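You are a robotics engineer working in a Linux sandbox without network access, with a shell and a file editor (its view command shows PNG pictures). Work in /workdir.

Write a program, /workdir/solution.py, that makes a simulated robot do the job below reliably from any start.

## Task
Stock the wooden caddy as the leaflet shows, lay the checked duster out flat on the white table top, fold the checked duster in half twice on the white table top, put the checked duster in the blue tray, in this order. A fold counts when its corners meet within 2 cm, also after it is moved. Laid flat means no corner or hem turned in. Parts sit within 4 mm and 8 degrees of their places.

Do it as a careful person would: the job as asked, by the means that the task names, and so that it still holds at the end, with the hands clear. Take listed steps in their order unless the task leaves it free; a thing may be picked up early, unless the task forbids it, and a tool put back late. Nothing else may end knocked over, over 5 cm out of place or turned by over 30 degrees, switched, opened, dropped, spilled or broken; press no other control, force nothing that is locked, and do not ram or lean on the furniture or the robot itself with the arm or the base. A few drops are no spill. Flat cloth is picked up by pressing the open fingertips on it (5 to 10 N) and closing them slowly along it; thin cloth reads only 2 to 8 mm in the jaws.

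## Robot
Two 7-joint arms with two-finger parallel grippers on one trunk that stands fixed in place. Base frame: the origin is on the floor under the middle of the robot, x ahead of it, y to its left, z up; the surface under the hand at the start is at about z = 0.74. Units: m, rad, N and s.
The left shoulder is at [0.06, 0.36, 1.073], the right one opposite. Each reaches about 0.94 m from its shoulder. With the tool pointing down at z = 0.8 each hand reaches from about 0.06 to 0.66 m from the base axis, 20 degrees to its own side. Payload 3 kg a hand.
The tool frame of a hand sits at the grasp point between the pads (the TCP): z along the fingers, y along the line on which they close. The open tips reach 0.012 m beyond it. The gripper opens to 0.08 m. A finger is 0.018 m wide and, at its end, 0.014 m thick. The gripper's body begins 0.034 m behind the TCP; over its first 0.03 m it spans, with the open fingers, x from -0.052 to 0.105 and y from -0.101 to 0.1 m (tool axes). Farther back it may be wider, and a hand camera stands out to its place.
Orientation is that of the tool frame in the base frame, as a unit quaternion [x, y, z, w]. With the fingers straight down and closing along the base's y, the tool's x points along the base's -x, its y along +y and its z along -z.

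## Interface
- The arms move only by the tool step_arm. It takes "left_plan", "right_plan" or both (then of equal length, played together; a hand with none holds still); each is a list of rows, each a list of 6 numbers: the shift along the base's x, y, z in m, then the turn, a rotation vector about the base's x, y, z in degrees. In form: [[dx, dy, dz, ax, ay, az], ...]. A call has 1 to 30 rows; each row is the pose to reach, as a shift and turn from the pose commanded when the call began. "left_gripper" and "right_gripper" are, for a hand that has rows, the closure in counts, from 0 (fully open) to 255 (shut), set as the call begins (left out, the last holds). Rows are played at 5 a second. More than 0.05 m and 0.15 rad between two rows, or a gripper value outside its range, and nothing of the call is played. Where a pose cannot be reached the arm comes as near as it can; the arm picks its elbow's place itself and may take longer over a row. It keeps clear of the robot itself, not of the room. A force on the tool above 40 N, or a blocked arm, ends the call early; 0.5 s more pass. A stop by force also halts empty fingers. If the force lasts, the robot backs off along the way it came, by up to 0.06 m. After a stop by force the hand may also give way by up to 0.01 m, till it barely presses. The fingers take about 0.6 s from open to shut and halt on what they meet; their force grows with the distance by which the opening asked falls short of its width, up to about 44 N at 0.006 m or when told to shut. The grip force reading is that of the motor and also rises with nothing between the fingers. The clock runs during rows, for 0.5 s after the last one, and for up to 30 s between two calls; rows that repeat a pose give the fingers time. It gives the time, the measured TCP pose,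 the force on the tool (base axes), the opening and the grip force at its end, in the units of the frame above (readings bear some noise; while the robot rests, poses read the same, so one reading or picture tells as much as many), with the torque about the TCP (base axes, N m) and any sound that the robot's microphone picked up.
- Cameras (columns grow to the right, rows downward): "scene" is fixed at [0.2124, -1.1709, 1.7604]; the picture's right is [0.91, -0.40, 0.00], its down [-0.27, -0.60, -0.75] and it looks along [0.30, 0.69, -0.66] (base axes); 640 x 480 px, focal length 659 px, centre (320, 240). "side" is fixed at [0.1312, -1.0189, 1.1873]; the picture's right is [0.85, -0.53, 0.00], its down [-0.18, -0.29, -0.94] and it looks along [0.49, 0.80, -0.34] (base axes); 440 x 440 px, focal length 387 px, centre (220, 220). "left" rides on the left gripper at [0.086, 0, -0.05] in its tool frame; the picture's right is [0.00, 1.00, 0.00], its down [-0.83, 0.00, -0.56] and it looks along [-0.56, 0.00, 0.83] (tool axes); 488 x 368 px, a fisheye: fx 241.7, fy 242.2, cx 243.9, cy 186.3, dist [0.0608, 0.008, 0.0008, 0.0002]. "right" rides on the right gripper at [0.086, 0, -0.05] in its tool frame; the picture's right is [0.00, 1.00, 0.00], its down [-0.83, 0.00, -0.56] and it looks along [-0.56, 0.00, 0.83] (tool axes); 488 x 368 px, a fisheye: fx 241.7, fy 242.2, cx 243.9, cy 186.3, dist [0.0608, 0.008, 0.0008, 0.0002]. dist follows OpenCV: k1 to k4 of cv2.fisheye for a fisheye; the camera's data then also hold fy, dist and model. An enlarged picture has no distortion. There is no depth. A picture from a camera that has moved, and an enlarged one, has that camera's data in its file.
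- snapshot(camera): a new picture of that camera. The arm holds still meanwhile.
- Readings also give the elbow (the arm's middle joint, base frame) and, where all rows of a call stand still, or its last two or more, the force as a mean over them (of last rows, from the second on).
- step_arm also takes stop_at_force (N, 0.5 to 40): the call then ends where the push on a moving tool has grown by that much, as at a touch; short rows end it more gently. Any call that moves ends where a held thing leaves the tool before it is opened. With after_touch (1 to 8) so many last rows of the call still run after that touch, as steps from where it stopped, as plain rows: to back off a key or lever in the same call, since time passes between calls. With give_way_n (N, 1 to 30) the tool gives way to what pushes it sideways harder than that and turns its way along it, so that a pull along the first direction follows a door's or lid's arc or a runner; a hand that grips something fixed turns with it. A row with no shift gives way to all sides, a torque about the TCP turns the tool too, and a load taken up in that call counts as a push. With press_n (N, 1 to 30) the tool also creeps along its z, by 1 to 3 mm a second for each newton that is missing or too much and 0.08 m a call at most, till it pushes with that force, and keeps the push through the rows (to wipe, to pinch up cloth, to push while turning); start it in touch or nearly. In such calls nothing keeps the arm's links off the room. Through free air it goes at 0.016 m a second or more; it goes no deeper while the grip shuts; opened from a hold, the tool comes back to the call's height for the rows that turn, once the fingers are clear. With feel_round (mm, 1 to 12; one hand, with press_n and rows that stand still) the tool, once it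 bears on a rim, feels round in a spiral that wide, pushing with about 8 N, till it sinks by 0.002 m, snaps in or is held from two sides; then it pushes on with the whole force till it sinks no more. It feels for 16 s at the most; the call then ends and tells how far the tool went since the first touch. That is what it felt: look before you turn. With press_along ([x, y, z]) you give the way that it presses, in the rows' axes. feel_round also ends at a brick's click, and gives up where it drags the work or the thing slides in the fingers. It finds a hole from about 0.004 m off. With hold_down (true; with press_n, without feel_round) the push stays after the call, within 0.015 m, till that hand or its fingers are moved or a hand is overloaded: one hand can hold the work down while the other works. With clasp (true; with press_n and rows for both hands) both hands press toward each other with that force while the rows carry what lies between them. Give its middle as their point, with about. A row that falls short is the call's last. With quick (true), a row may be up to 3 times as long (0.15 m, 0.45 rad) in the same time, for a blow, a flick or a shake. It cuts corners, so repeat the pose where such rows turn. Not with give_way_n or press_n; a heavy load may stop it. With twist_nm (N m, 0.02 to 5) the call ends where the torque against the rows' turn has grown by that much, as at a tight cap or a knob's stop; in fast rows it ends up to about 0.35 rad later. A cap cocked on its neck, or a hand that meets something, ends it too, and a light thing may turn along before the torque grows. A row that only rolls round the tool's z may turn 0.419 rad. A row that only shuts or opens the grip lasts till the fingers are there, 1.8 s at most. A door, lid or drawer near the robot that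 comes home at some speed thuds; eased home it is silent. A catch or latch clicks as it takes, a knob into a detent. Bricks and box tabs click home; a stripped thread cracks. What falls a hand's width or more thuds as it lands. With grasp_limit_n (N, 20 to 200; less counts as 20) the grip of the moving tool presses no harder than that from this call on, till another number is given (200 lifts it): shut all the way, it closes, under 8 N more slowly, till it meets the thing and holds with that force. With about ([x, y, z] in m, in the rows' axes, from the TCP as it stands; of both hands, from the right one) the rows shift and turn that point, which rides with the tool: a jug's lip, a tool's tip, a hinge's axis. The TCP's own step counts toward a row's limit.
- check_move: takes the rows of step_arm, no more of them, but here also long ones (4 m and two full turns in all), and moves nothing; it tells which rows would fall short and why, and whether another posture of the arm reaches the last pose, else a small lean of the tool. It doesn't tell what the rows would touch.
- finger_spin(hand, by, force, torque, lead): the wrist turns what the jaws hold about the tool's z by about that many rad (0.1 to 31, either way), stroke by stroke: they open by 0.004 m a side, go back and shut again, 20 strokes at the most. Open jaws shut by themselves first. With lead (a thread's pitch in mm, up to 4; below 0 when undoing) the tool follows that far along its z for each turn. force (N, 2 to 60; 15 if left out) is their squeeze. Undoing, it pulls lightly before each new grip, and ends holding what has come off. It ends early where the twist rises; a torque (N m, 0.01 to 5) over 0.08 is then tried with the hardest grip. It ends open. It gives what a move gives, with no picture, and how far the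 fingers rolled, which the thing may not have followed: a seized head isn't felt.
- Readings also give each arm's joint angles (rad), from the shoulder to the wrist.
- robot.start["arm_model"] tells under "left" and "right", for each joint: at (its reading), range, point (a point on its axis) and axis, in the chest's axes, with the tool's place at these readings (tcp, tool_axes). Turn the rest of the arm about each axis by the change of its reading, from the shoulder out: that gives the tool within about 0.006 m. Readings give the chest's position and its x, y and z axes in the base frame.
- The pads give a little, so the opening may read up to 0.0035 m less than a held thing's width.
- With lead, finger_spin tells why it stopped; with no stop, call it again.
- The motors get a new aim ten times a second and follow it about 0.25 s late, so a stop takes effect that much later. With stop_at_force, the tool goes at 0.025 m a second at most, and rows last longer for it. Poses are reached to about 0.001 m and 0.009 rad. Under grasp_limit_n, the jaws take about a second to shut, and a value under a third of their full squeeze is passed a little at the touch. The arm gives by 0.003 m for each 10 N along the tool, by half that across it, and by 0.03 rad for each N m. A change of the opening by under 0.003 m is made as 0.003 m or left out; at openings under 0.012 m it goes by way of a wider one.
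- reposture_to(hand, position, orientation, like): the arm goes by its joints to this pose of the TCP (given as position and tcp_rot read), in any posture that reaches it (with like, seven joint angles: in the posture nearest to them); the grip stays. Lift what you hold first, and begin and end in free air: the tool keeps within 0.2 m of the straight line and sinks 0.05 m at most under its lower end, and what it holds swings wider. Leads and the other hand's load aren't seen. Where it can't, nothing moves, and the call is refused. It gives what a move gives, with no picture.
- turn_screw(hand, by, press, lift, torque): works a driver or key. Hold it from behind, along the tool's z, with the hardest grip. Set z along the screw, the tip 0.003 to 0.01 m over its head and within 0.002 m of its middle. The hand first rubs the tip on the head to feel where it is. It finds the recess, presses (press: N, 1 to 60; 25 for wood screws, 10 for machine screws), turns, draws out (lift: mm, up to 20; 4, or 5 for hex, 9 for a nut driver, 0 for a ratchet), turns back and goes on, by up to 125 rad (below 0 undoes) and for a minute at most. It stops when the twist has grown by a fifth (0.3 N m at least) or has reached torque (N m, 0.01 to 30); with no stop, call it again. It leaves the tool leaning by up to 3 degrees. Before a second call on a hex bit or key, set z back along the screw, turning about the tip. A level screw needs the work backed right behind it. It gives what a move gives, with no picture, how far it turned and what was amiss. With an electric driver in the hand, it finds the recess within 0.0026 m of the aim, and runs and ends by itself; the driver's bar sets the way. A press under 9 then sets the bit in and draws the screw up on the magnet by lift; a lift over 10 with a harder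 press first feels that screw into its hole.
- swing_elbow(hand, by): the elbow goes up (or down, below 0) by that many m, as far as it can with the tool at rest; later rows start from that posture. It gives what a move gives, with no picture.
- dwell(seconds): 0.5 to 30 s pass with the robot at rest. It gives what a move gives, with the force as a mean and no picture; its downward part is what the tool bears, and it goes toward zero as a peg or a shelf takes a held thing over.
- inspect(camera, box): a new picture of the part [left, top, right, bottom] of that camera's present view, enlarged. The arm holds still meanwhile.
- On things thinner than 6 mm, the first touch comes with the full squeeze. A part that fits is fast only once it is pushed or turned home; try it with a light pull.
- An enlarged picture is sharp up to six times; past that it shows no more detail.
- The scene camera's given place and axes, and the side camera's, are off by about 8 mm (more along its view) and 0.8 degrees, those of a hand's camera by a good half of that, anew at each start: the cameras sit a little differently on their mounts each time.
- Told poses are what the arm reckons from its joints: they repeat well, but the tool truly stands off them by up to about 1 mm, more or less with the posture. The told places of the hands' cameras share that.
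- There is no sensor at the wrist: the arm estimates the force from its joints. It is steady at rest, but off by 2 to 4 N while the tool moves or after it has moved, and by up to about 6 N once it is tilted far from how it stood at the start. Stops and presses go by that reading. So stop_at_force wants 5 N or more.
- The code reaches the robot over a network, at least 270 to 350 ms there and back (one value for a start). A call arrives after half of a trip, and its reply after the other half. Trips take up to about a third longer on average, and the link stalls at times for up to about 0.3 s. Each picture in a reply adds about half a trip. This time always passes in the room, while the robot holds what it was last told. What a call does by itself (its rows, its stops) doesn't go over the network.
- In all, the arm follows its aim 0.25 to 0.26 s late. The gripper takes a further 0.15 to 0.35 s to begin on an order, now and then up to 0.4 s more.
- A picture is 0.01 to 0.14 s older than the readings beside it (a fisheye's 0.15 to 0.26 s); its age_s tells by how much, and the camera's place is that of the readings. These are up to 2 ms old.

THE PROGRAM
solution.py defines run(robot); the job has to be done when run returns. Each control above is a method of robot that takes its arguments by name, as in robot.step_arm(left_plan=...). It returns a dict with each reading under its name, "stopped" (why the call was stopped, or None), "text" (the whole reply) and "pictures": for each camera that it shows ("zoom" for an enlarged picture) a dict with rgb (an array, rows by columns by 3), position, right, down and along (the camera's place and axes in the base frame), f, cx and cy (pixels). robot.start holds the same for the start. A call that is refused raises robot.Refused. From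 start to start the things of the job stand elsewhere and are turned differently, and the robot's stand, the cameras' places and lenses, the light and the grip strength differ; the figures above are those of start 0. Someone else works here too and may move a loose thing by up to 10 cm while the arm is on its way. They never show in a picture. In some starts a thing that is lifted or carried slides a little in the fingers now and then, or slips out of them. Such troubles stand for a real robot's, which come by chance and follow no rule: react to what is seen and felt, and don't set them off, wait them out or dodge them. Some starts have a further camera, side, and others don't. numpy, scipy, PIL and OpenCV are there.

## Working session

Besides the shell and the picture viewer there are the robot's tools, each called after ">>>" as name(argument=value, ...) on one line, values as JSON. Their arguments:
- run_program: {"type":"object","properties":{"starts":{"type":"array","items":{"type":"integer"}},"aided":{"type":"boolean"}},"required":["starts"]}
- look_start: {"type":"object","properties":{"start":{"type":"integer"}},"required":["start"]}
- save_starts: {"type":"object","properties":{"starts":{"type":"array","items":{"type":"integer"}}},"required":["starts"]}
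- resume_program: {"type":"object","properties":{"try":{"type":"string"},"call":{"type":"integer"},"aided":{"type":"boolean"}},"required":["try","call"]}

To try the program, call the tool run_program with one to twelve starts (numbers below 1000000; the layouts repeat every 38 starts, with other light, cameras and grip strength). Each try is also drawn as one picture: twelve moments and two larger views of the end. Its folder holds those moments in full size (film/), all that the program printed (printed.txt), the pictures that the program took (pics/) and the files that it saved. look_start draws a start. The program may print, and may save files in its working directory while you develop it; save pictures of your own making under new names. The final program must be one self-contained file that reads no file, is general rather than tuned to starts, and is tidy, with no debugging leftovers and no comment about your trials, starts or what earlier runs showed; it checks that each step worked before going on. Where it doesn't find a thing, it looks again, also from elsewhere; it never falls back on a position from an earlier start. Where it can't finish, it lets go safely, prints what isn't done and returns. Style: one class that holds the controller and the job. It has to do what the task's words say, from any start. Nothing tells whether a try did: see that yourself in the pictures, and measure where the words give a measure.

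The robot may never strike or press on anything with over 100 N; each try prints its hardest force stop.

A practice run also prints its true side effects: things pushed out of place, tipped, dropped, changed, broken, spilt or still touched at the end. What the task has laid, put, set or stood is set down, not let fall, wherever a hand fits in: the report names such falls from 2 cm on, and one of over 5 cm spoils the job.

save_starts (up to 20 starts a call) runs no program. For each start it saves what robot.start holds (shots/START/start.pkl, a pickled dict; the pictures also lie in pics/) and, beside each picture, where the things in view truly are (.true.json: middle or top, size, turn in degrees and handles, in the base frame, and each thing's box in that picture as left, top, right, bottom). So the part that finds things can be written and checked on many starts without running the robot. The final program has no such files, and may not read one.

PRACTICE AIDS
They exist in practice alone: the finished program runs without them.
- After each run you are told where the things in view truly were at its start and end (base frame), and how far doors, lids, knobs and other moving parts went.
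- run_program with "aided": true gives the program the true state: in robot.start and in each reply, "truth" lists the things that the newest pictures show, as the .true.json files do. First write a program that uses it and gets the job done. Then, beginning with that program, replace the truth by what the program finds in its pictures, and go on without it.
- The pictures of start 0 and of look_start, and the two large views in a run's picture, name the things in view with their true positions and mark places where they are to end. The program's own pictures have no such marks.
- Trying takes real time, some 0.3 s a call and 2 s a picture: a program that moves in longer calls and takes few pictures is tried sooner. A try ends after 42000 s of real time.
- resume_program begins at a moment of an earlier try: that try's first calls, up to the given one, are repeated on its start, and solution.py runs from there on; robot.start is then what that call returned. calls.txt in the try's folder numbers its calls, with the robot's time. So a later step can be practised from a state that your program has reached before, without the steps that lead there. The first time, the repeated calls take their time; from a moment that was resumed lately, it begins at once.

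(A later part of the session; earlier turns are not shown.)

```bash
cd /workdir && cat src/c_control.py src/g_look.py
```

```text
class Job:
    """The controller of the two arms, and the job that it does.

    A step that cannot go on raises RuntimeError; its caller tries again or gives up.
    """

    def __init__(self, robot):
        self.robot = robot
        self.readings = dict(robot.start)
        self.arms = {hand: self.arm_model(hand) for hand in HANDS}
        self.aim = {hand: self.pose(hand) for hand in HANDS}
        self.mount = {hand: np.eye(4) for hand in HANDS}
        self.rest, self.gains, self.saved = {}, {}, {}
        self.table = self.tray = self.leaflet = self.caddy = self.duster = self.duster_view = None
        self.loose, self.seated, self.heap, self.blocked = [], [], [], []
        self.load = {hand: np.empty((0, 4)) for hand in HANDS}

    # ------------------------------------------------------------ readings and moves

    def pose(self, hand):
        """The measured pose of a hand."""
        return rigid(Rotation.from_quat(self.readings[hand + "_tcp_rot"]).as_matrix(),
                     self.readings[hand + "_position"])

    def joints(self, hand):
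        """The measured joint angles of an arm."""
        return np.array(self.readings[hand + "_joint angles"], float)

    def opening(self, hand):
        """The measured gap between a hand's pads."""
        return float(self.readings[hand + "_gripper_width"])

    def order(self, control, **arguments):
        """Call one of the robot's controls and keep its readings."""
        try:
            reply = getattr(self.robot, control)(**arguments)
        except self.robot.Refused as refusal:
            raise RuntimeError(f"{control} was refused: {refusal}") from refusal
        self.readings.update(reply)
        return reply

    def move(self, paths, step=0.04, settle=0, opening=None, **options):
        """Take hands along straight lines through their waypoints, in step.

        Returns whether a touch ended the move. Without options that ask for
        touch, a stop or a missed goal raises RuntimeError.
        """
        rows = subdivide({hand: np.array([[self.aim[hand], *path, *path[-1:] * settle]])
                          for hand, path in paths.items()}, step, 0.14)
        for first in range(1, next(iter(rows.values())).shape[1], 30):
            arguments = dict(options)
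            for hand in paths:
                poses, start = rows[hand][0, first:first + 30], self.aim[hand]
                arguments[hand + "_plan"] = np.hstack([poses[:, :3, 3] - start[:3, 3],
                                                       np.degrees(turn_between(start, poses))]).tolist()
                if opening is not None:
                    arguments[hand + "_gripper"] = int(round(255 * (1 - opening / FULL_OPEN)))
            reply = self.order("step_arm", **arguments)
            short = "out of reach" in reply["text"]
            for hand in paths:
                strayed = reply["stopped"] or short or "press_n" in options
                self.aim[hand] = self.pose(hand) if strayed else rows[hand][0, first:first + 30][-1]
            if short or (reply["stopped"] and not {"stop_at_force", "press_n"} & set(options)):
                raise RuntimeError(reply["stopped"] or "a pose was out of reach")
            if reply["stopped"]:
                return True
        return False

    def set_jaws(self, hands, opening, **options):
        """Open or shut the jaws of hands that stay where they are. Returns whether a touch cut that short."""
        return self.move({hand: [self.aim[hand]] for hand in hands}, opening=opening, **options)

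    def route(self, hand, postures, goal):
        """The room on, and the stations of, an arm's best way to the joint angles goal from the arms' postures."""
        start, other = postures[hand], postures[OTHER[hand]]
        if np.abs(goal - start).max() < 0.02:
            return 1.0, []
        ends = np.array([start, goal])
        routes = [[]]
        for rise in (0.07, 0.16):
            raised = np.array([shifted(pose, rise) for pose in self.flange(hand, ends)])
            above = self.solve(hand, ends, raised, 8)[0]
            routes += [[above[0]], [above[1]], [above[0], above[1]]]
        if hand in self.rest:
            routes += [[self.rest[hand]], [above[0], self.rest[hand], above[1]]]
        rooms = [self.route_room(hand, [start, *route, goal], other) for route in routes]
        chosen = next(route for route, room in zip(routes, rooms) if room >= min(0.025, max(rooms) - 0.002))
        return max(rooms) - min(0.002, self.route_room(hand, [start, start], other) - 0.002), [*chosen, goal]

    def stations(self, orders):
        """The way through free air by the first roomy one of orders, all lists of (hand, joint angles), or None."""
        best, most = None, 0.0
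        for order in orders:
            postures, stations, least = {hand: self.joints(hand) for hand in HANDS}, [], 1.0
            for hand, goal in order:
                room, route = self.route(hand, postures, goal)
                postures[hand], least = goal, min(least, room)
                stations += [(hand, posture) for posture in route]
            if least >= most:
                best, most = stations, least + 0.003
            if most > 0.02:
                break
        return best

    def travel(self, *orders):
        """Take the arms through free air by one of orders. Where they are hemmed in, they draw back first."""
        for _ in range(3):
            stations = self.stations(orders)
            if stations is not None:
                try:
                    for hand, posture in stations:
                        self.reposture(hand, posture)
                    return
                except RuntimeError as trouble:
                    if not isinstance(trouble.__cause__, self.robot.Refused):
                        raise
            self.draw_back()
        raise RuntimeError("the arms have no free way")

    def draw_back(self):
        """Raise the hands over the things on the table and take them a little toward where they wait."""
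        paths = {}
        for hand, posture in self.rest.items():
            way, up = (self.flange(hand, posture[None])[0] - self.aim[hand])[:2, 3], max(CARRY_Z - self.aim[hand][2, 3], 0)
            paths[hand] = [shifted(self.aim[hand], up), shifted(self.aim[hand], up + 0.02, min(length(way), 0.08) * unit(way))]
        if paths:
            self.move(paths)

    def reposture(self, hand, posture):
        """Turn an arm's joints evenly to a posture, in two legs if the tool would swing wide."""
        joints = np.linspace(self.joints(hand), posture, 13)
        poses = self.flange(hand, joints)
        tips = poses[:, :3, 3]
        if (min(tips[[0, -1], 2]) - tips[:, 2].min() > 0.035
                or length(tips - np.linspace(tips[0], tips[-1], 13)).max() > 0.15):
            self.reposture(hand, joints[6])
        reply = self.order("reposture_to", hand=hand, position=tips[-1].tolist(), like=posture.tolist(),
                           orientation=Rotation.from_matrix(poses[-1, :3, :3]).as_quat().tolist())
        self.aim[hand] = self.pose(hand) if reply["stopped"] else poses[-1]
        if reply["stopped"]:
            raise RuntimeError(reply["stopped"])

    def park(self, hand):
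        """Draw an arm back to its own side, clear of the work."""
        if hand not in self.rest:
            shoulder, side = self.arms[hand]["points"][0, :2], SIDE[hand]
            choices = [(abs(swing - 0.6) + 4 * reach,
                        [tool_pose(at_height(shoulder + reach * heading(side * swing), TABLE_Z + 0.3), side * swing)])
                       for swing in np.arange(-0.6, 0.9, 0.15) for reach in (0.33, 0.39)]
            found = self.plan({hand: choices}, margin=0.04)
            if found is None:
                raise RuntimeError(f"the {hand} arm has no place to wait")
            self.rest[hand] = found[hand]["posture"]
        self.travel([(hand, self.rest[hand])])

    # ------------------------------------------------------------ arm model and planning

    def arm_model(self, hand):
        """The joints of an arm in the base frame, and balls that fill its links."""
        told = self.robot.start["arm_model"][hand]
        chest = rigid(np.transpose(self.robot.start["chest axes"]), self.robot.start["chest position"])
        points, axes = transform(chest, told["point"]), unit(np.array(told["axis"]) @ chest[:3, :3].T)
        tool = chest @ rigid(Rotation.from_matrix(np.transpose(told["tool_axes"])).as_matrix(), told["tcp"])
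        upper = unit(points[2] - points[1])
        fore = axes[4] * np.sign(axes[4] @ (points[4] - points[3]))
        inward, fingers = -SIDE[hand] * axes[5], tool[:3, 2]
        hub = tool[:3, 3] + fingers * ((points[5] - tool[:3, 3]) @ fingers)
        balls = [(2, points[1] + along * upper, 0.06) for along in (0.12, 0.22)]
        balls += [(3, points[3] + across * axes[3], 0.057) for across in (-0.06, 0.0, 0.06)]
        balls += [(4, points[4] - back * fore + across * inward, radius) for back, across, radius in (
            (0.29, 0.0, 0.06), (0.22, 0.0, 0.06), (0.17, 0.045, 0.05), (0.12, 0.075, 0.038),
            (0.07, 0.085, 0.038), (0.0, 0.08, 0.052), (0.0, 0.04, 0.05), (0.0, -0.005, 0.05))]
        balls += [(5, hub + along * fingers, 0.047) for along in (-0.035, 0.0, 0.04, 0.075)]
        low, high = np.transpose(told["range"])
        return {"zero": np.array(told["at"]), "low": low + 0.04, "high": high - 0.04, "points": points, "axes": axes,
                "tool": tool, "links": np.array([ball[0] for ball in balls]),
                "balls": np.array([[*ball[1], ball[2]] for ball in balls])}

    @staticmethod
    def gripper_balls(opening):
        """Balls (x, y, z, radius in the tool frame) that fill the gripper; the fingers come first."""
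        fingers = [(0.0, side * (opening / 2 + out), z, radius)
                   for out, z, radius in ((0.007, 0.004, 0.0085), (0.008, -0.008, 0.009),
                                          (0.013, -0.02, 0.01), (0.016, -0.032, 0.012)) for side in (-1, 1)]
        body = [(0.0, y, -0.057, 0.023) for y in np.linspace(-0.081, 0.081, 9)]
        body += [(0.0, y, -0.09, 0.026) for y in np.linspace(-0.078, 0.078, 5)]
        fittings = [(-0.034, 0.0, -0.064, 0.024), (0.089, 0.0, -0.067, 0.021), (0.056, 0.0, -0.087, 0.014),
                    (-0.048, 0.048, -0.135, 0.026), (-0.048, -0.048, -0.135, 0.026)]
        return np.array(fingers + body + fittings)

    def link_frames(self, hand, joints):
        """How each link has moved from the model's posture, for rows of joint angles."""
        arm = self.arms[hand]
        turns = (joints - arm["zero"])[..., None] * arm["axes"]
        frames = np.zeros((len(joints), 7, 4, 4))
        frames[..., :3, :3] = Rotation.from_rotvec(turns.reshape(-1, 3)).as_matrix().reshape(-1, 7, 3, 3)
        frames[..., :3, 3] = arm["points"] - np.einsum("nkij,kj->nki", frames[..., :3, :3], arm["points"])
        frames[..., 3, 3] = 1
        for k in range(1, 7):
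            frames[:, k] = frames[:, k - 1] @ frames[:, k]
        return frames

    def flange(self, hand, joints):
        """The tool poses for rows of joint angles."""
        return self.link_frames(hand, joints)[:, 6] @ self.arms[hand]["tool"]

    def body(self, hand, joints, opening, laden=False):
        """Centres (per row of joint angles) and radii of the balls of gripper, arm and, if laden, what it holds."""
        arm, gripper = self.arms[hand], self.gripper_balls(opening)
        gripper = np.vstack([gripper, self.load[hand]]) if laden else gripper
        centres = np.vstack([transform(arm["tool"], gripper[:, :3]), arm["balls"][:, :3]])
        frames = self.link_frames(hand, joints)[:, np.r_[np.full(len(gripper), 6), arm["links"]], :3]
        return (np.einsum("nkij,kj->nki", frames[..., :3], centres) + frames[..., 3],
                np.r_[gripper[:, 3], arm["balls"][:, 3]])

    def solve(self, hand, joints, goals, rounds):
        """Move rows of joint angles by the least change toward poses; also tells which get there."""
        arm = self.arms[hand]
        for remaining in range(rounds, -1, -1):
            frames = self.link_frames(hand, joints)
            tools = frames[:, 6] @ arm["tool"]
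            error = np.hstack([goals[:, :3, 3] - tools[:, :3, 3], 0.3 * turn_between(tools, goals)])
            if remaining == 0 or np.abs(error).max() < 1e-5:
                break
            axes = np.einsum("nkij,kj->nki", frames[..., :3, :3], arm["axes"])
            points = np.einsum("nkij,kj->nki", frames[..., :3, :3], arm["points"]) + frames[..., :3, 3]
            rates = np.concatenate([np.cross(axes, tools[:, None, :3, 3] - points), 0.3 * axes], 2)
            normal = rates.transpose(0, 2, 1) @ rates + 1e-4 * np.eye(6)
            change = (rates @ np.linalg.solve(normal, error[..., None]))[..., 0]
            change /= np.maximum(np.abs(change).max(1, keepdims=True) / 0.5, 1)
            joints = np.clip(joints + change, arm["low"], arm["high"])
        wrist = frames[:, 4, :3, :3] @ arm["points"][4] + frames[:, 4, :3, 3]
        return joints, (length(error) < 0.001) & (length(wrist - arm["points"][0]) < 0.711)

    def obstacles(self, without=None):
        """All that the arms must keep off but the table top; without is a part to leave out."""
        found = [block([*to_base(self.table, way * (TABLE_HALF + WALL_GAP + 2)), self.table[2]], (2, 2), 3.0)
                 for way in np.eye(2)]
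        if self.leaflet is None:
            found.append(block([*to_base(self.table, [0.22, 0]), self.table[2]], (0.12, TABLE_HALF[1]),
                               TABLE_Z + LEAFLET_HEIGHT))
        for share in np.linspace(0, 1, 8, endpoint=False) if self.leaflet is not None else ():
            front = share * LEAFLET_SETBACK
            found.append(block([*to_base(self.leaflet, [(front + LEAFLET_DEPTH) / 2, 0]), self.leaflet[2]],
                               ((LEAFLET_DEPTH - front) / 2, LEAFLET_HALF_WIDTH),
                               TABLE_Z + (share + 0.125) * LEAFLET_HEIGHT))
        for way in np.vstack([np.eye(2), -np.eye(2)]) if self.tray is not None else ():
            found.append(block([*to_base(self.tray, way * (TRAY_HALF - 0.002)), self.tray[2]],
                               np.where(way, 0.002, TRAY_HALF), TABLE_Z + TRAY_HEIGHT))
        return found + self.caddy_obstacles(without)

    def room(self, centres, radii, obstacles):
        """How far rows of balls keep from obstacles, from the robot's stand and, the fingers apart, from the table."""
        tops = gap([block(self.table, TABLE_HALF, TABLE_Z), block((0, 0, 0), STAND_HALF, TABLE_Z + 0.01)], centres) - radii
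        columns = [block([*arm["points"][0, :2], 0], (0, 0), arm["points"][0, 2] - 0.1, COLUMN_RADIUS)
                   for arm in self.arms.values()]
        return np.minimum((gap([*obstacles, *columns], centres) - radii).min(-1), tops[..., 8:].min(-1))

    @staticmethod
    def room_between(first, second):
        """How far two arms, each given as centres and radii, keep apart beyond what the robot demands."""
        distance = length(first[0][..., :, None, :] - second[0][..., None, :, :])
        return (distance - first[1][:, None] - second[1]).min((-1, -2)) - 0.025

    def route_room(self, hand, postures, other):
        """The least room on an arm's way by the joints through postures, the other arm being in a posture."""
        joints = np.vstack([np.linspace(start, end, 24) for start, end in zip(postures, postures[1:])])
        centres, radii = body = self.body(hand, joints, self.opening(hand), laden=True)
        return min(self.room(*body, self.obstacles()).min(), (centres[..., 2] - radii).min() - TABLE_Z,
                   self.room_between(body, self.body(OTHER[hand], other[None], FULL_OPEN)).min())

    def trace(self, hand, paths, elbows):
        """The joint angles along finely cut paths, and which of the paths the arm can follow."""
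        side, first = SIDE[hand], paths[:, 0]
        toward = bearing(first[:, :2, 3] - 0.2 * first[:, :2, 2] - self.arms[hand]["points"][0, :2])
        roll = side * (bearing(first[:, :2, 1] - leftward(first[:, :2, 0])) - np.pi / 2 - toward)
        middle = (self.arms[hand]["low"][6] + self.arms[hand]["high"][6]) / 2
        joints = np.tile([0.0, 0.4, 0.0, 1.9, 0.0, 0.9, 0.0], (len(paths), 1))
        joints[:, 0], joints[:, 2] = -side * toward - 0.8 * elbows, elbows
        joints[:, 6] = middle + wrap(roll - middle)
        joints, able = self.solve(hand, joints, first, 14)
        course = np.repeat(joints[:, None], paths.shape[1], 1)
        for k in range(1, paths.shape[1]):
            live = np.flatnonzero(able)
            if len(live):
                course[live, k], able[live] = self.solve(hand, course[live, k - 1], paths[live, k], 3)
        return course, able

    def plan(self, choices, opening=FULL_OPEN, margin=0.01, obstacles=None):
        """The cheapest of each hand's (cost, waypoints) choices that the arms can follow together.

        Gives, per hand, the choice's index, path, cost and starting posture, or None.
        """
        obstacles = self.obstacles() if obstacles is None else obstacles
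        fine = subdivide({hand: np.array([path for _, path in options]) for hand, options in choices.items()},
                         0.06, 0.35)
        ranked = {}
        for hand, options in choices.items():
            index, elbows = np.tile(np.arange(len(options)), 3), np.repeat([0.0, -0.7, 0.7], len(options))
            course, able = self.trace(hand, fine[hand][index], elbows)
            if not able.any():
                return None
            course, index, elbows = course[able], index[able], elbows[able]
            centres, radii = self.body(hand, course.reshape(-1, 7), opening)
            centres = centres.reshape(*course.shape[:2], -1, 3)
            room = self.room(centres, radii, obstacles).min(1)
            cost = (np.array([options[i][0] for i in index]) + 0.2 * np.abs(elbows)
                    + 40 * np.maximum(margin + 0.012 - room, 0) + 0.02 * length(course[:, 0] - self.joints(hand)))
            ranked[hand] = [{"index": index[i], "path": options[index[i]][1], "cost": cost[i],
                             "posture": course[i, 0], "body": (centres[i], radii)}
                            for i in np.argsort(cost) if room[i] >= margin][:40]
        for picks in sorted(itertools.product(*ranked.values()), key=lambda ps: sum(p["cost"] for p in ps)):
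            bodies = [pick["body"] for pick in picks]
            idle = OTHER[next(iter(choices))]
            if len(picks) == 1:
                bodies.append(self.body(idle, self.rest.get(idle, self.joints(idle))[None], FULL_OPEN))
            if self.room_between(*[(c[:1], r) for c, r in bodies]).min() > 0.005 \
                    and self.room_between(*bodies).min() > 0.005:
                return dict(zip(choices, picks))
        return None

    @staticmethod
    def cost_of(plan):
        """What a plan costs in all."""
        return sum(way["cost"] for way in plan.values())

    def cheapest(self, plans):
        """The cheapest of plans, of which some may be None."""
        best = min(filter(None, plans), key=self.cost_of, default=None)
        if best is None:
            raise RuntimeError("no hand can get there")
        return best

    def take_up(self, plan):
        """Bring the arms to the start of a plan; an arm that has no part in it waits aside."""
        for hand in HANDS:
            if hand not in plan:
                self.park(hand)
        orders = list(itertools.permutations([(hand, way["posture"]) for hand, way in plan.items()]))
        self.travel(*orders, *([(order[-1][0], self.rest[order[-1][0]]), *order] for order in orders))


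    # ------------------------------------------------------------ seeing the duster

    def duster_outline(self, views):
        """The duster's outline (anticlockwise, a point every 2 mm) in views, and whether the last shows it whole."""
        raster = level_grid(self.table, 0.8, 0.002, TABLE_Z + 0.002)
        layers = []
        for view in views:
            caddy = covered(view, [hull_of_block(block(self.caddy, BOARD_HALF, POST_Z))])
            layer = sample(view, raster, np.where(caddy | self.on_leaflet(view), np.float32("nan"), redness(view["image"])))
            layer[unit(view["frame"][:3, 3] - raster)[..., 2] < 0.55] = np.nan
            layers.append(layer - np.nanpercentile(layer[within(self.table, TABLE_HALF, raster) & (layer > -0.1)], 35))
        red = np.fmin.reduce(layers)
        checks = cv2.morphologyEx(np.uint8(red > 0.09), cv2.MORPH_OPEN, disc(1))
        border = largest_patch(checks, 12)
        if len(border[0]) < 130:
            return None, False
        return evenly(raster[border][:, :2], 0.002), not ndimage.maximum_filter(np.isnan(layers[-1]), 11)[border].any()

    @staticmethod
    def sharpen(view, outline):
        """An outline drawn anew from an enlarged view, in which even the cream checks are warmer than the table."""
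        raster = level_grid(outline.mean(0), 0.36, 0.0015, TABLE_Z + 0.002)
        red, green, blue = np.moveaxis(np.log(sample(view, raster, cv2.GaussianBlur(view["image"], (0, 0), 1.2)) + 8), -1, 0)
        inside = cv2.fillPoly(np.zeros(red.shape, np.uint8), [np.int32((outline - raster[0, 0, :2]) / 0.0015)], 1)
        near, tones = cv2.dilate(inside, disc(13)) > 0, np.nan_to_num(np.dstack([red - blue, -green]))
        tones -= np.median(tones[~near & (red > 4.4)], 0)
        bare = np.float32(~near & (np.abs(tones) < [0.08, 0.4]).all(-1))[..., None].repeat(2, -1)
        tones -= cv2.GaussianBlur(tones * bare, (0, 0), 12) / (cv2.GaussianBlur(bare, (0, 0), 12) + 1e-3)
        warmth, shade = np.moveaxis(tones, -1, 0)
        warm = warmth > np.maximum(0.3 * cv2.dilate(warmth, disc(3)), np.maximum(0.35 * shade, 0.035))
        cloth = cv2.morphologyEx(np.uint8(np.where(np.isnan(red), inside, near & warm)), cv2.MORPH_OPEN, disc(1))
        return evenly(raster[largest_patch(cloth, 8)][:, :2], 0.002)

    def see_duster(self):
        """The duster's outline, seen from above where it last lay or, failing that, sought over the whole table."""
        views, outline = [], None
        for turn, beyond in ((0.0, 0.04), (0.0, 0.07), (-0.8, 0.04), (0.8, 0.0), (-1.4, 0.07)):
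            yaw = self.table[2] + turn
            view = self.look_at(self.duster + beyond * heading(yaw), 0.47, slant=0.15 + 2 * beyond, yaw=yaw)
            views += [] if view is None else [view]
            outline, whole = self.duster_outline(views) if views else (None, False)
            if outline is None:
                outline, whole = self.duster_outline(self.survey(0.05 * turn))[0], False
            if outline is not None:
                self.duster = (outline.min(0) + outline.max(0)) / 2
            if whole:
                views = [self.enlarge(view, at_height(self.duster, TABLE_Z), length(outline - self.duster).max() + 0.02)]
                outline = self.sharpen(views[0], outline)
                break
        if outline is None:
            raise RuntimeError("the duster was not found")
        self.note_duster(views, outline)
        self.duster_view = views[-1]
        return outline
```

```bash
cd /workdir && cat src/h_cloth.py src/i_flat.py
```

```text
    # ------------------------------------------------------------ handling cloth

    def free_room(self, points, overhang=0.0):
        """How far points lie from the things on the table and from its edge, which they may pass by overhang."""
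        raster = level_grid(self.table, 0.85, 0.005, TABLE_Z)[..., :2]
        things = [block(self.tray, TRAY_HALF, TABLE_Z), *self.obstacles()]
        room = np.min([(TABLE_HALF + overhang - np.abs(to_local(self.table, raster))).min(-1),
                       *(side_gap(thing, raster) for thing in things)], 0)
        cells = np.moveaxis((points - raster[0, 0]) / 0.005, -1, 0)[::-1]
        return ndimage.map_coordinates(room, cells, order=1, cval=-1)

    def work_spot(self):
        """The middle of the room for the duster: before the robot, but well off the caddy."""
        along = min(to_local(self.table, [0.55, 0.0])[1], to_local(self.table, self.caddy)[1] - 0.42)
        return to_base(self.table, [-0.18, along])

    def reaching(self, hand, position, yaw, lean):
        """A tool pose that leans toward yaw by lean, tilted outward or inward as far as the arm needs."""
        shoulder = self.arms[hand]["points"][0]
        for tilt in np.arange(0.0, 0.9, 0.06) * np.sign(length(position[:2] - shoulder[:2]) - 0.45):
            pose = tool_pose(position, yaw, lean * heading(yaw) + tilt * unit(position[:2] - shoulder[:2]))
            hub, fingers = transform(pose, [0, 0, -0.207]) - shoulder, pose[:3, 2]
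            if 0.23 < length(hub - 0.088 * unit(hub - fingers * (hub @ fingers))) < 0.695:
                break
        return pose

    def plan_pinches(self, tracks, opening, leaning=np.inf, pressed=(0,)):
        """Plan for hands to come down on the first place of their tracks, follow them and rise from the last.

        A track's rows are x, y, yaw and z; the jaws close across the yaw. A hand may lean in the first rows.
        In the pressed rows its fingertips are level, and its arm is stretched far enough to press gently.
        """
        choices = {}
        for hand, track in tracks.items():
            if (length(track[list(pressed), :2] - self.arms[hand]["points"][0, :2]) < PRESS_REACH).any():
                return None
            choices[hand] = []
            for flip, lean in grid([0.0, np.pi], [0.0, 0.2, -0.2, 0.4, -0.4, 0.6]):
                path = [self.reaching(hand, row[[0, 1, 3]], row[2] + flip, lean * (k < leaning)) for k, row in enumerate(track)]
                for k in pressed:
                    path[k] = tool_pose(track[k, [0, 1, 3]], track[k, 2] + flip, lean * heading(track[k, 2] + flip))
                choices[hand].append((2 * abs(lean) + 20 * abs(path[0][2, 1]),
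                                      [shifted(path[0], HOVER), *path, shifted(path[-1], HOVER)]))
        return self.plan(choices, opening, 0.005)

    def follow(self, plan, first, last, step, **options):
        """Take the hands through a stretch of their planned paths."""
        return self.move({hand: way["path"][first:last] for hand, way in plan.items()}, step, **options)

    def nudge(self, shifts, step=0.01, **options):
        """Shift hands, each by its own level vector and, if a third number is given, upward."""
        return self.move({hand: [shifted(self.aim[hand], sum(shift[2:]), shift)] for hand, shift in shifts.items()},
                         step, **options)

    def bear_down(self, hands, press, opening=None, shifts=None):
        """Press the fingertips on the cloth, and work the jaws along it or slide them by shifts. The push stays."""
        push = {"press_n": press, "press_along": [0, 0, -1]}
        self.nudge(dict.fromkeys(hands, (0, 0)), settle=4, **push)
        if shifts is not None:
            self.nudge(shifts, **push)
        elif self.set_jaws(hands, opening, grasp_limit_n=200, **push):
            self.set_jaws(hands, opening)
        self.note_action()

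    def ease_off(self, hands, press):
        """Take the push off the fingertips."""
        self.nudge(dict.fromkeys(hands, (0, 0, 0.005 + GIVE * press)), 0.02, settle=2)
        self.aim.update({hand: self.pose(hand) for hand in hands})

    def come_down(self, plan, opening):
        """Bring the open fingers down to the first place of a plan."""
        self.take_up(plan)
        self.move({hand: [way["path"][0], *(shifted(way["path"][1], up) for up in (0.014, 0.005, 0.0))]
                   for hand, way in plan.items()}, 0.025, opening=opening)

    def pinch(self, plan, opening, press):
        """Pinch up cloth where a plan comes down."""
        self.come_down(plan, opening)
        self.bear_down(plan, press, 0.0)
        self.ease_off(plan, press)
        self.check_hold(plan)

    def check_hold(self, hands):
        """Make sure that hands have cloth in their jaws."""
        if min(map(self.opening, hands)) < THINNEST:
            raise RuntimeError("it is not in the fingers")

    def unpinch(self, hands, opening, press):
        """Spread a pinch out again on what lies under it, and rise."""
        self.bear_down(hands, press, opening)
        self.ease_off(hands, press)
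        self.withdraw(hands)

    def withdraw(self, hands):
        """Raise hands off the cloth, and a little apart if they are two."""
        middle = np.mean([self.aim[hand][:2, 3] for hand in hands], 0)
        self.move({hand: [shifted(self.aim[hand], 0.7 * HOVER),
                          shifted(self.aim[hand], HOVER, 0.025 * unit(self.aim[hand][:2, 3] - middle))] for hand in hands}, 0.025)

    def let_go(self, hands, opening):
        """Open the jaws and rise."""
        self.set_jaws(hands, opening)
        self.move({hand: [shifted(self.aim[hand], HOVER)] for hand in hands}, 0.025)

    def put_down(self):
        """After a mishap, bring what the hands still hold well over the table, lower it and let go."""
        hands = [hand for hand in HANDS if self.opening(hand) < 0.02 or self.aim[hand][2, 3] < CARRY_Z]
        if any(THINNEST < self.opening(hand) < 0.02 for hand in hands):
            spots = np.array([self.aim[hand][:3, 3] for hand in hands])
            inward = max(0.2 - TABLE_HALF[0] - to_local(self.table, spots)[:, 0].max(), 0) * heading(self.table[2])
            low = PINCH_Z + 0.03 if self.free_room(spots[:, :2] + inward, 0.2).min() > 0.1 else CARRY_Z
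            sink = max(spots[:, 2].min() - low, -0.01)
            with suppress(RuntimeError):
                self.move({hand: [shifted(self.aim[hand], 0.01), *(shifted(self.aim[hand], up, inward) for up in (0.01, -sink))]
                           for hand in hands}, 0.025)
        for hand in hands:
            with suppress(RuntimeError):
                self.let_go([hand], TIP_SPAN)

    def lay_track(self, hold, end, hang, kind, heights):
        """Rows of x, y, yaw and z along which cloth is lifted at hold and drawn out flat to end.

        Either its tail is set on the table, or all of it is lowered before the table and drawn "in" over the edge.
        heights tell how far it rises straight up, how high it is drawn along and how high that ends.
        """
        rise, low, last = heights
        if kind == "in":
            edge = to_local(self.table, end)[0] + TABLE_HALF[0]
            slope = [(edge + 0.05, hang + 0.015), (edge + 0.05, low + 0.02), (edge, low), (0.05, low)]
        else:
            slope = [(hang + DRAG, hang + 0.015), (0.6 * hang + 0.7 * DRAG, 0.7 * hang), (0.13, 0.11), (0.06, 0.05)]
        aloft = hold + (to_base(end, [-slope[0][0], 0.0, end[2]]) - hold) * [[0.0] * 3, [0.25, 0.25, 0.6], [0.6, 0.6, 1.0]]
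        return np.array([*([*place, PINCH_Z + up + 0.015] for place, up in zip(aloft, (rise, (rise + 2 * hang) / 3, hang))),
                         *([*to_base(end, [-back, 0.0, end[2]]), PINCH_Z + up] for back, up in (*slope, (0.005, low), (0.0, last)))])

    def lay_ends(self, grip, hang, width, kind):
        """The places to which a grip may draw cloth, and how ill each suits for room and reach.

        It is drawn "in" over the table's edge, "out" till its leading hem has passed the edge, or just "on" the table.
        """
        depth, spares, yaws = {"in": (hang + EDGE_GAP, np.arange(-0.03, 0.14, 0.01), [0]),
                               "out": (-0.02, np.arange(-0.04, 0.001, 0.01), [180]),
                               "on": (0.04, np.arange(0.0, 0.5, 0.02), range(-180, 180, 10))}[kind]
        ends = self.on_table(depth + spares - TABLE_HALF[0], np.arange(-0.6, 0.6, 0.02), np.radians(yaws))
        room = self.free_room(to_base(ends[:, None], grid(np.linspace(-hang - DRAG, 0.03, 8), np.linspace(-0.5, 0.5, 7) * width)),
                              kind != "on").reshape(-1, 8, 7)
        costs = 2 * np.exp(-room[:, 1:].min((1, 2)) / 0.025) + 3 * length(to_base(ends, [-0.45 * hang, 0.0]) - self.work_spot())
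        spares = to_local(self.table, ends)[:, 0] + TABLE_HALF[0] - depth
        costs += np.exp(-room.min((1, 2)) / 0.03) * (kind != "in") + np.maximum(5 * spares, -15 * spares) * (kind != "on")
        for (hand, pinch), (back, least, most) in itertools.product(grip.items(), (
                (0.0, 0.25, 0.815), (hang - INSET, PRESS_REACH + 0.03, 0.9), (hang + DRAG, 0.25, 0.9))):
            arm = to_base(ends, pinch[:2] - [back, 0]) - self.arms[hand]["points"][0, :2]
            costs += 30 * ((length(arm) - 0.7).clip(0) ** 2 + (least - length(arm)).clip(0) + (length(arm) > most))
            if len(grip) == 2:
                askew = wrap(ends[:, 2] + bearing(pinch[:2]) - bearing(arm))
                costs += 100 * (0.12 + 0.2 * back - SIDE[hand] * 2 * length(pinch[:2]) * askew).clip(0) ** 2
        return ends, costs

    def plan_lay(self, grips, hang, width, opening, heights):
        """Plan to lift cloth and draw it out flat where there is most room. Gives the cost, the plan and its end.

        grips are the (hold, grip, kinds) to choose from: the hold (x, y, yaw, z) faces the way the cloth is to be
        drawn, the grip gives each hand's pinch (x, y, yaw) in its frame, and kinds tells what each kind of lay costs.
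        """
        options = []
        for hold, grip, kinds in grips:
            start = self.plan_pinches(tracks_of(grip, hold[None]), opening)
            for kind in kinds if start else ():
                ends, costs = self.lay_ends(grip, hang, width, kind)
                facing = bearing(grip["left"][:2]) - np.pi / 2 if len(grip) == 2 else -hold[2]
                turns = wrap(ends[:, 2] + facing) - wrap(hold[2] + facing)
                costs += kinds[kind] + 0.15 * np.abs(turns) + self.cost_of(start)
                for _ in range(6 if kind == "on" else 3):
                    best = costs.argmin()
                    end = np.r_[ends[best, :2], hold[2] + turns[best]]
                    tracks = tracks_of(grip, np.vstack([hold, self.lay_track(hold[:3], end, hang, kind, heights)]))
                    options += [(costs[best], end, tracks, np.inf, kind), (costs[best] + 2, end, tracks, 3, kind)]
                    costs[length(ends[:, :2] - ends[best, :2]) + 0.15 * np.abs(turns - turns[best]) < 0.055] = np.inf
        for cost, end, tracks, leaning, kind in sorted(options, key=lambda option: option[0])[:20]:
            plan = cost < 25 and self.plan_pinches(tracks, opening, leaning)
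            if plan:
                print("  lay", round(cost, 2), *tracks, end, kind, leaning, round(self.cost_of(plan), 1))
                return cost, plan, end
        raise RuntimeError("the hands cannot lay it out")

    # ------------------------------------------------------------ laying the duster flat

    def trail(self, tips):
        """Lift the duster by one tip, so that it untwists, and trail it out on the table. Gives where the tip lies."""
        grips = [(np.array([*to_base(tip[:3], [-0.04, 0.0, tip[2]]), PINCH_Z + 0.01]), {hand: np.zeros(3)}, {"on": 0.7 * rank})
                 for rank, tip in enumerate(tips[:3]) for hand in HANDS]
        _, plan, end = self.plan_lay(grips, LONGEST_HANG, 0.14, TIP_SPAN, (LONGEST_HANG, 0.05, 0.02))
        print("  act tr")
        self.pinch(plan, TIP_SPAN, 8)
        self.follow(plan, 2, 6, 0.03, settle=6)
        self.follow(plan, 6, -1, 0.025)
        self.duster = to_base(end, [-0.2, 0.0])
        self.let_go(plan, TIP_SPAN)

    def plan_spread(self, hold):
        """Plan to lay the duster out from a hold. A whole hem is let go beyond the edge, where it cannot turn in."""
        grips = []
        for way, back in itertools.product((1, -1), (False, True)):
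            place, grip = self.ridge_grip(*hold.spots[::way])
            if back:
                place[2], grip = wrap(place[2] + np.pi), {hand: -pinch for hand, pinch in grip.items()}
            grips.append((place, grip, {"out": 0.0, "in": 5.0, "on": 7.0} if hold.whole else {"in": 0.0, "on": 2.0}))
        width = max(length(hold.spots[0] - hold.spots[1]) + 2 * INSET, 2 * DUSTER_HALF[1])
        return self.plan_lay(grips, hold.hang, width, TIP_SPAN, (0.08, 0.04, 0.012))

    def pull_taut(self, plan, station):
        """Draw the hands apart till the cloth between them is taut, and widen the rest of their plan to match."""
        across = unit(self.aim["left"][:2, 3] - self.aim["right"][:2, 3])
        shifts = {}
        for hand in HANDS:
            arm = self.aim[hand][:2, 3] - self.arms[hand]["points"][0, :2]
            shifts[hand] = 0.06 * SIDE[hand] * across
            shifts[hand] *= length(arm + shifts[hand]) < max(0.72, length(arm) + 0.005)
        if self.nudge(shifts, 0.005, stop_at_force=5):
            self.nudge({hand: -0.006 * SIDE[hand] * across for hand in HANDS})
        self.check_hold(HANDS)
        print("  taut %.3f" % length(self.aim["left"][:2, 3] - self.aim["right"][:2, 3]))
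        for hand, way in plan.items():
            way["path"] = [shifted(pose, 0.0, (self.aim[hand] - way["path"][station])[:2, 3]) for pose in way["path"]]

    def spread(self, hold, plan, end):
        """Lift the duster with both hands as planned, pull it taut between them and draw it out on the table."""
        print("  act %s%.1f" % ("W" if hold.whole else "H", hold.merit), end)
        self.pinch(plan, TIP_SPAN, 8)
        self.follow(plan, 2, 6, 0.03, settle=2)
        self.pull_taut(plan, 5)
        self.note_hang()
        self.follow(plan, 6, -3, 0.02)
        self.follow(plan, -3, -1, 0.01)
        self.duster = to_base(end, [-hold.hang / 2, 0.0])
        self.let_go(plan, TIP_SPAN)

    def plan_slide(self, outline):
        """If the duster hangs open over the table's edge, a plan to press on its far corners and slide it in."""
        depths, widths = (to_local(self.table, outline) + [TABLE_HALF[0], 0.0]).T
        for back in (0.06, 0.1, 0.14) if depths.min() < 0.006 and depths.max() > 0.18 else ():
            across = widths[np.abs(depths.max() - back - depths) < 0.02]
            if np.ptp(across) > 0.29:
                tracks, full = [], 2 * DUSTER_HALF[int(np.ptp(across) > 0.34)]
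                for side in (1, -1):
                    along = (across.min() + across.max()) / 2 + side * max(np.ptp(across) / 2 - 0.045, 0.125)
                    shift = np.clip(full + EDGE_GAP - depths[np.abs(widths - along) < 0.02].max(), 0.02, 0.1)
                    rows = np.array([[0.0, 0.0, 0.0], [shift, 0.004 * side, 0.0]]) + [depths.max() - back - TABLE_HALF[0], along, self.table[2]]
                    tracks.append(np.c_[to_base(self.table, rows), [PINCH_Z + 0.008] * 2])
                plan = self.plan_pinches(dict(zip(HANDS, tracks)), SLIDE_SPAN, pressed=(0, 1))
                if plan:
                    return plan
        return None

    def slide(self, plan):
        """Press the fingertips on the duster and slide it as planned."""
        print("  act sl")
        self.come_down(plan, SLIDE_SPAN)
        self.bear_down(plan, 8, shifts={hand: (way["path"][2] - way["path"][1])[:2, 3] for hand, way in plan.items()})
        self.ease_off(plan, 8)
        self.withdraw(plan)

    def open_up(self, outline, marks, held):
        """Lift the duster and lay it down more open. What hung free the last time is better than the spots held."""
        def stale(spots):
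            return sum(length(spots - spot).min() < 0.07 for spot in held)

        best, most = None, 0.3
        holds = [hold._replace(merit=hold.merit - 0.16 * stale(hold.spots) ** 2) for hold in holds_of(outline, marks, self.table)]
        print("  holds", *["%.2f%s" % (hold.merit, "W" * int(hold.whole)) for hold in holds])
        for hold in sorted(holds, key=lambda hold: -hold.merit):
            if hold.merit > most + 0.1:
                with suppress(RuntimeError):
                    cost, *how = self.plan_spread(hold)
                    if hold.merit - 0.08 * cost > most:
                        best, most = (hold, *how), hold.merit - 0.08 * cost
        if best is not None:
            self.spread(*best)
        else:
            self.trail(sorted(tips_of(outline), key=lambda tip: tip[3] + stale(tip[:2]) - 10 * length(tip[:2] - self.duster)))

    def lay_flat(self):
        """Open the duster up till it lies flat. Gives its corners."""
        held = []
        for attempt in range(self.rounds):
            outline = self.see_duster()
            marks, inward = hem_marks(self.duster_view, outline), self.plan_slide(outline)
            if not inward and lies_flat(outline, marks, 0.0005 * max(attempt - 8, 0)):
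                print("  flat True")
                return corners_of(outline, DUSTER_HALF)
            try:
                if inward:
                    self.slide(inward)
                else:
                    self.open_up(outline, marks, held)
            except RuntimeError as trouble:
                print(f"Trouble in laying the duster out: {trouble}")
                self.put_down()
            held = [pose[:2, 3] for pose in self.aim.values() if pose[2, 3] < CARRY_Z + HOVER and not inward]
        raise RuntimeError("it would not lie flat")
```

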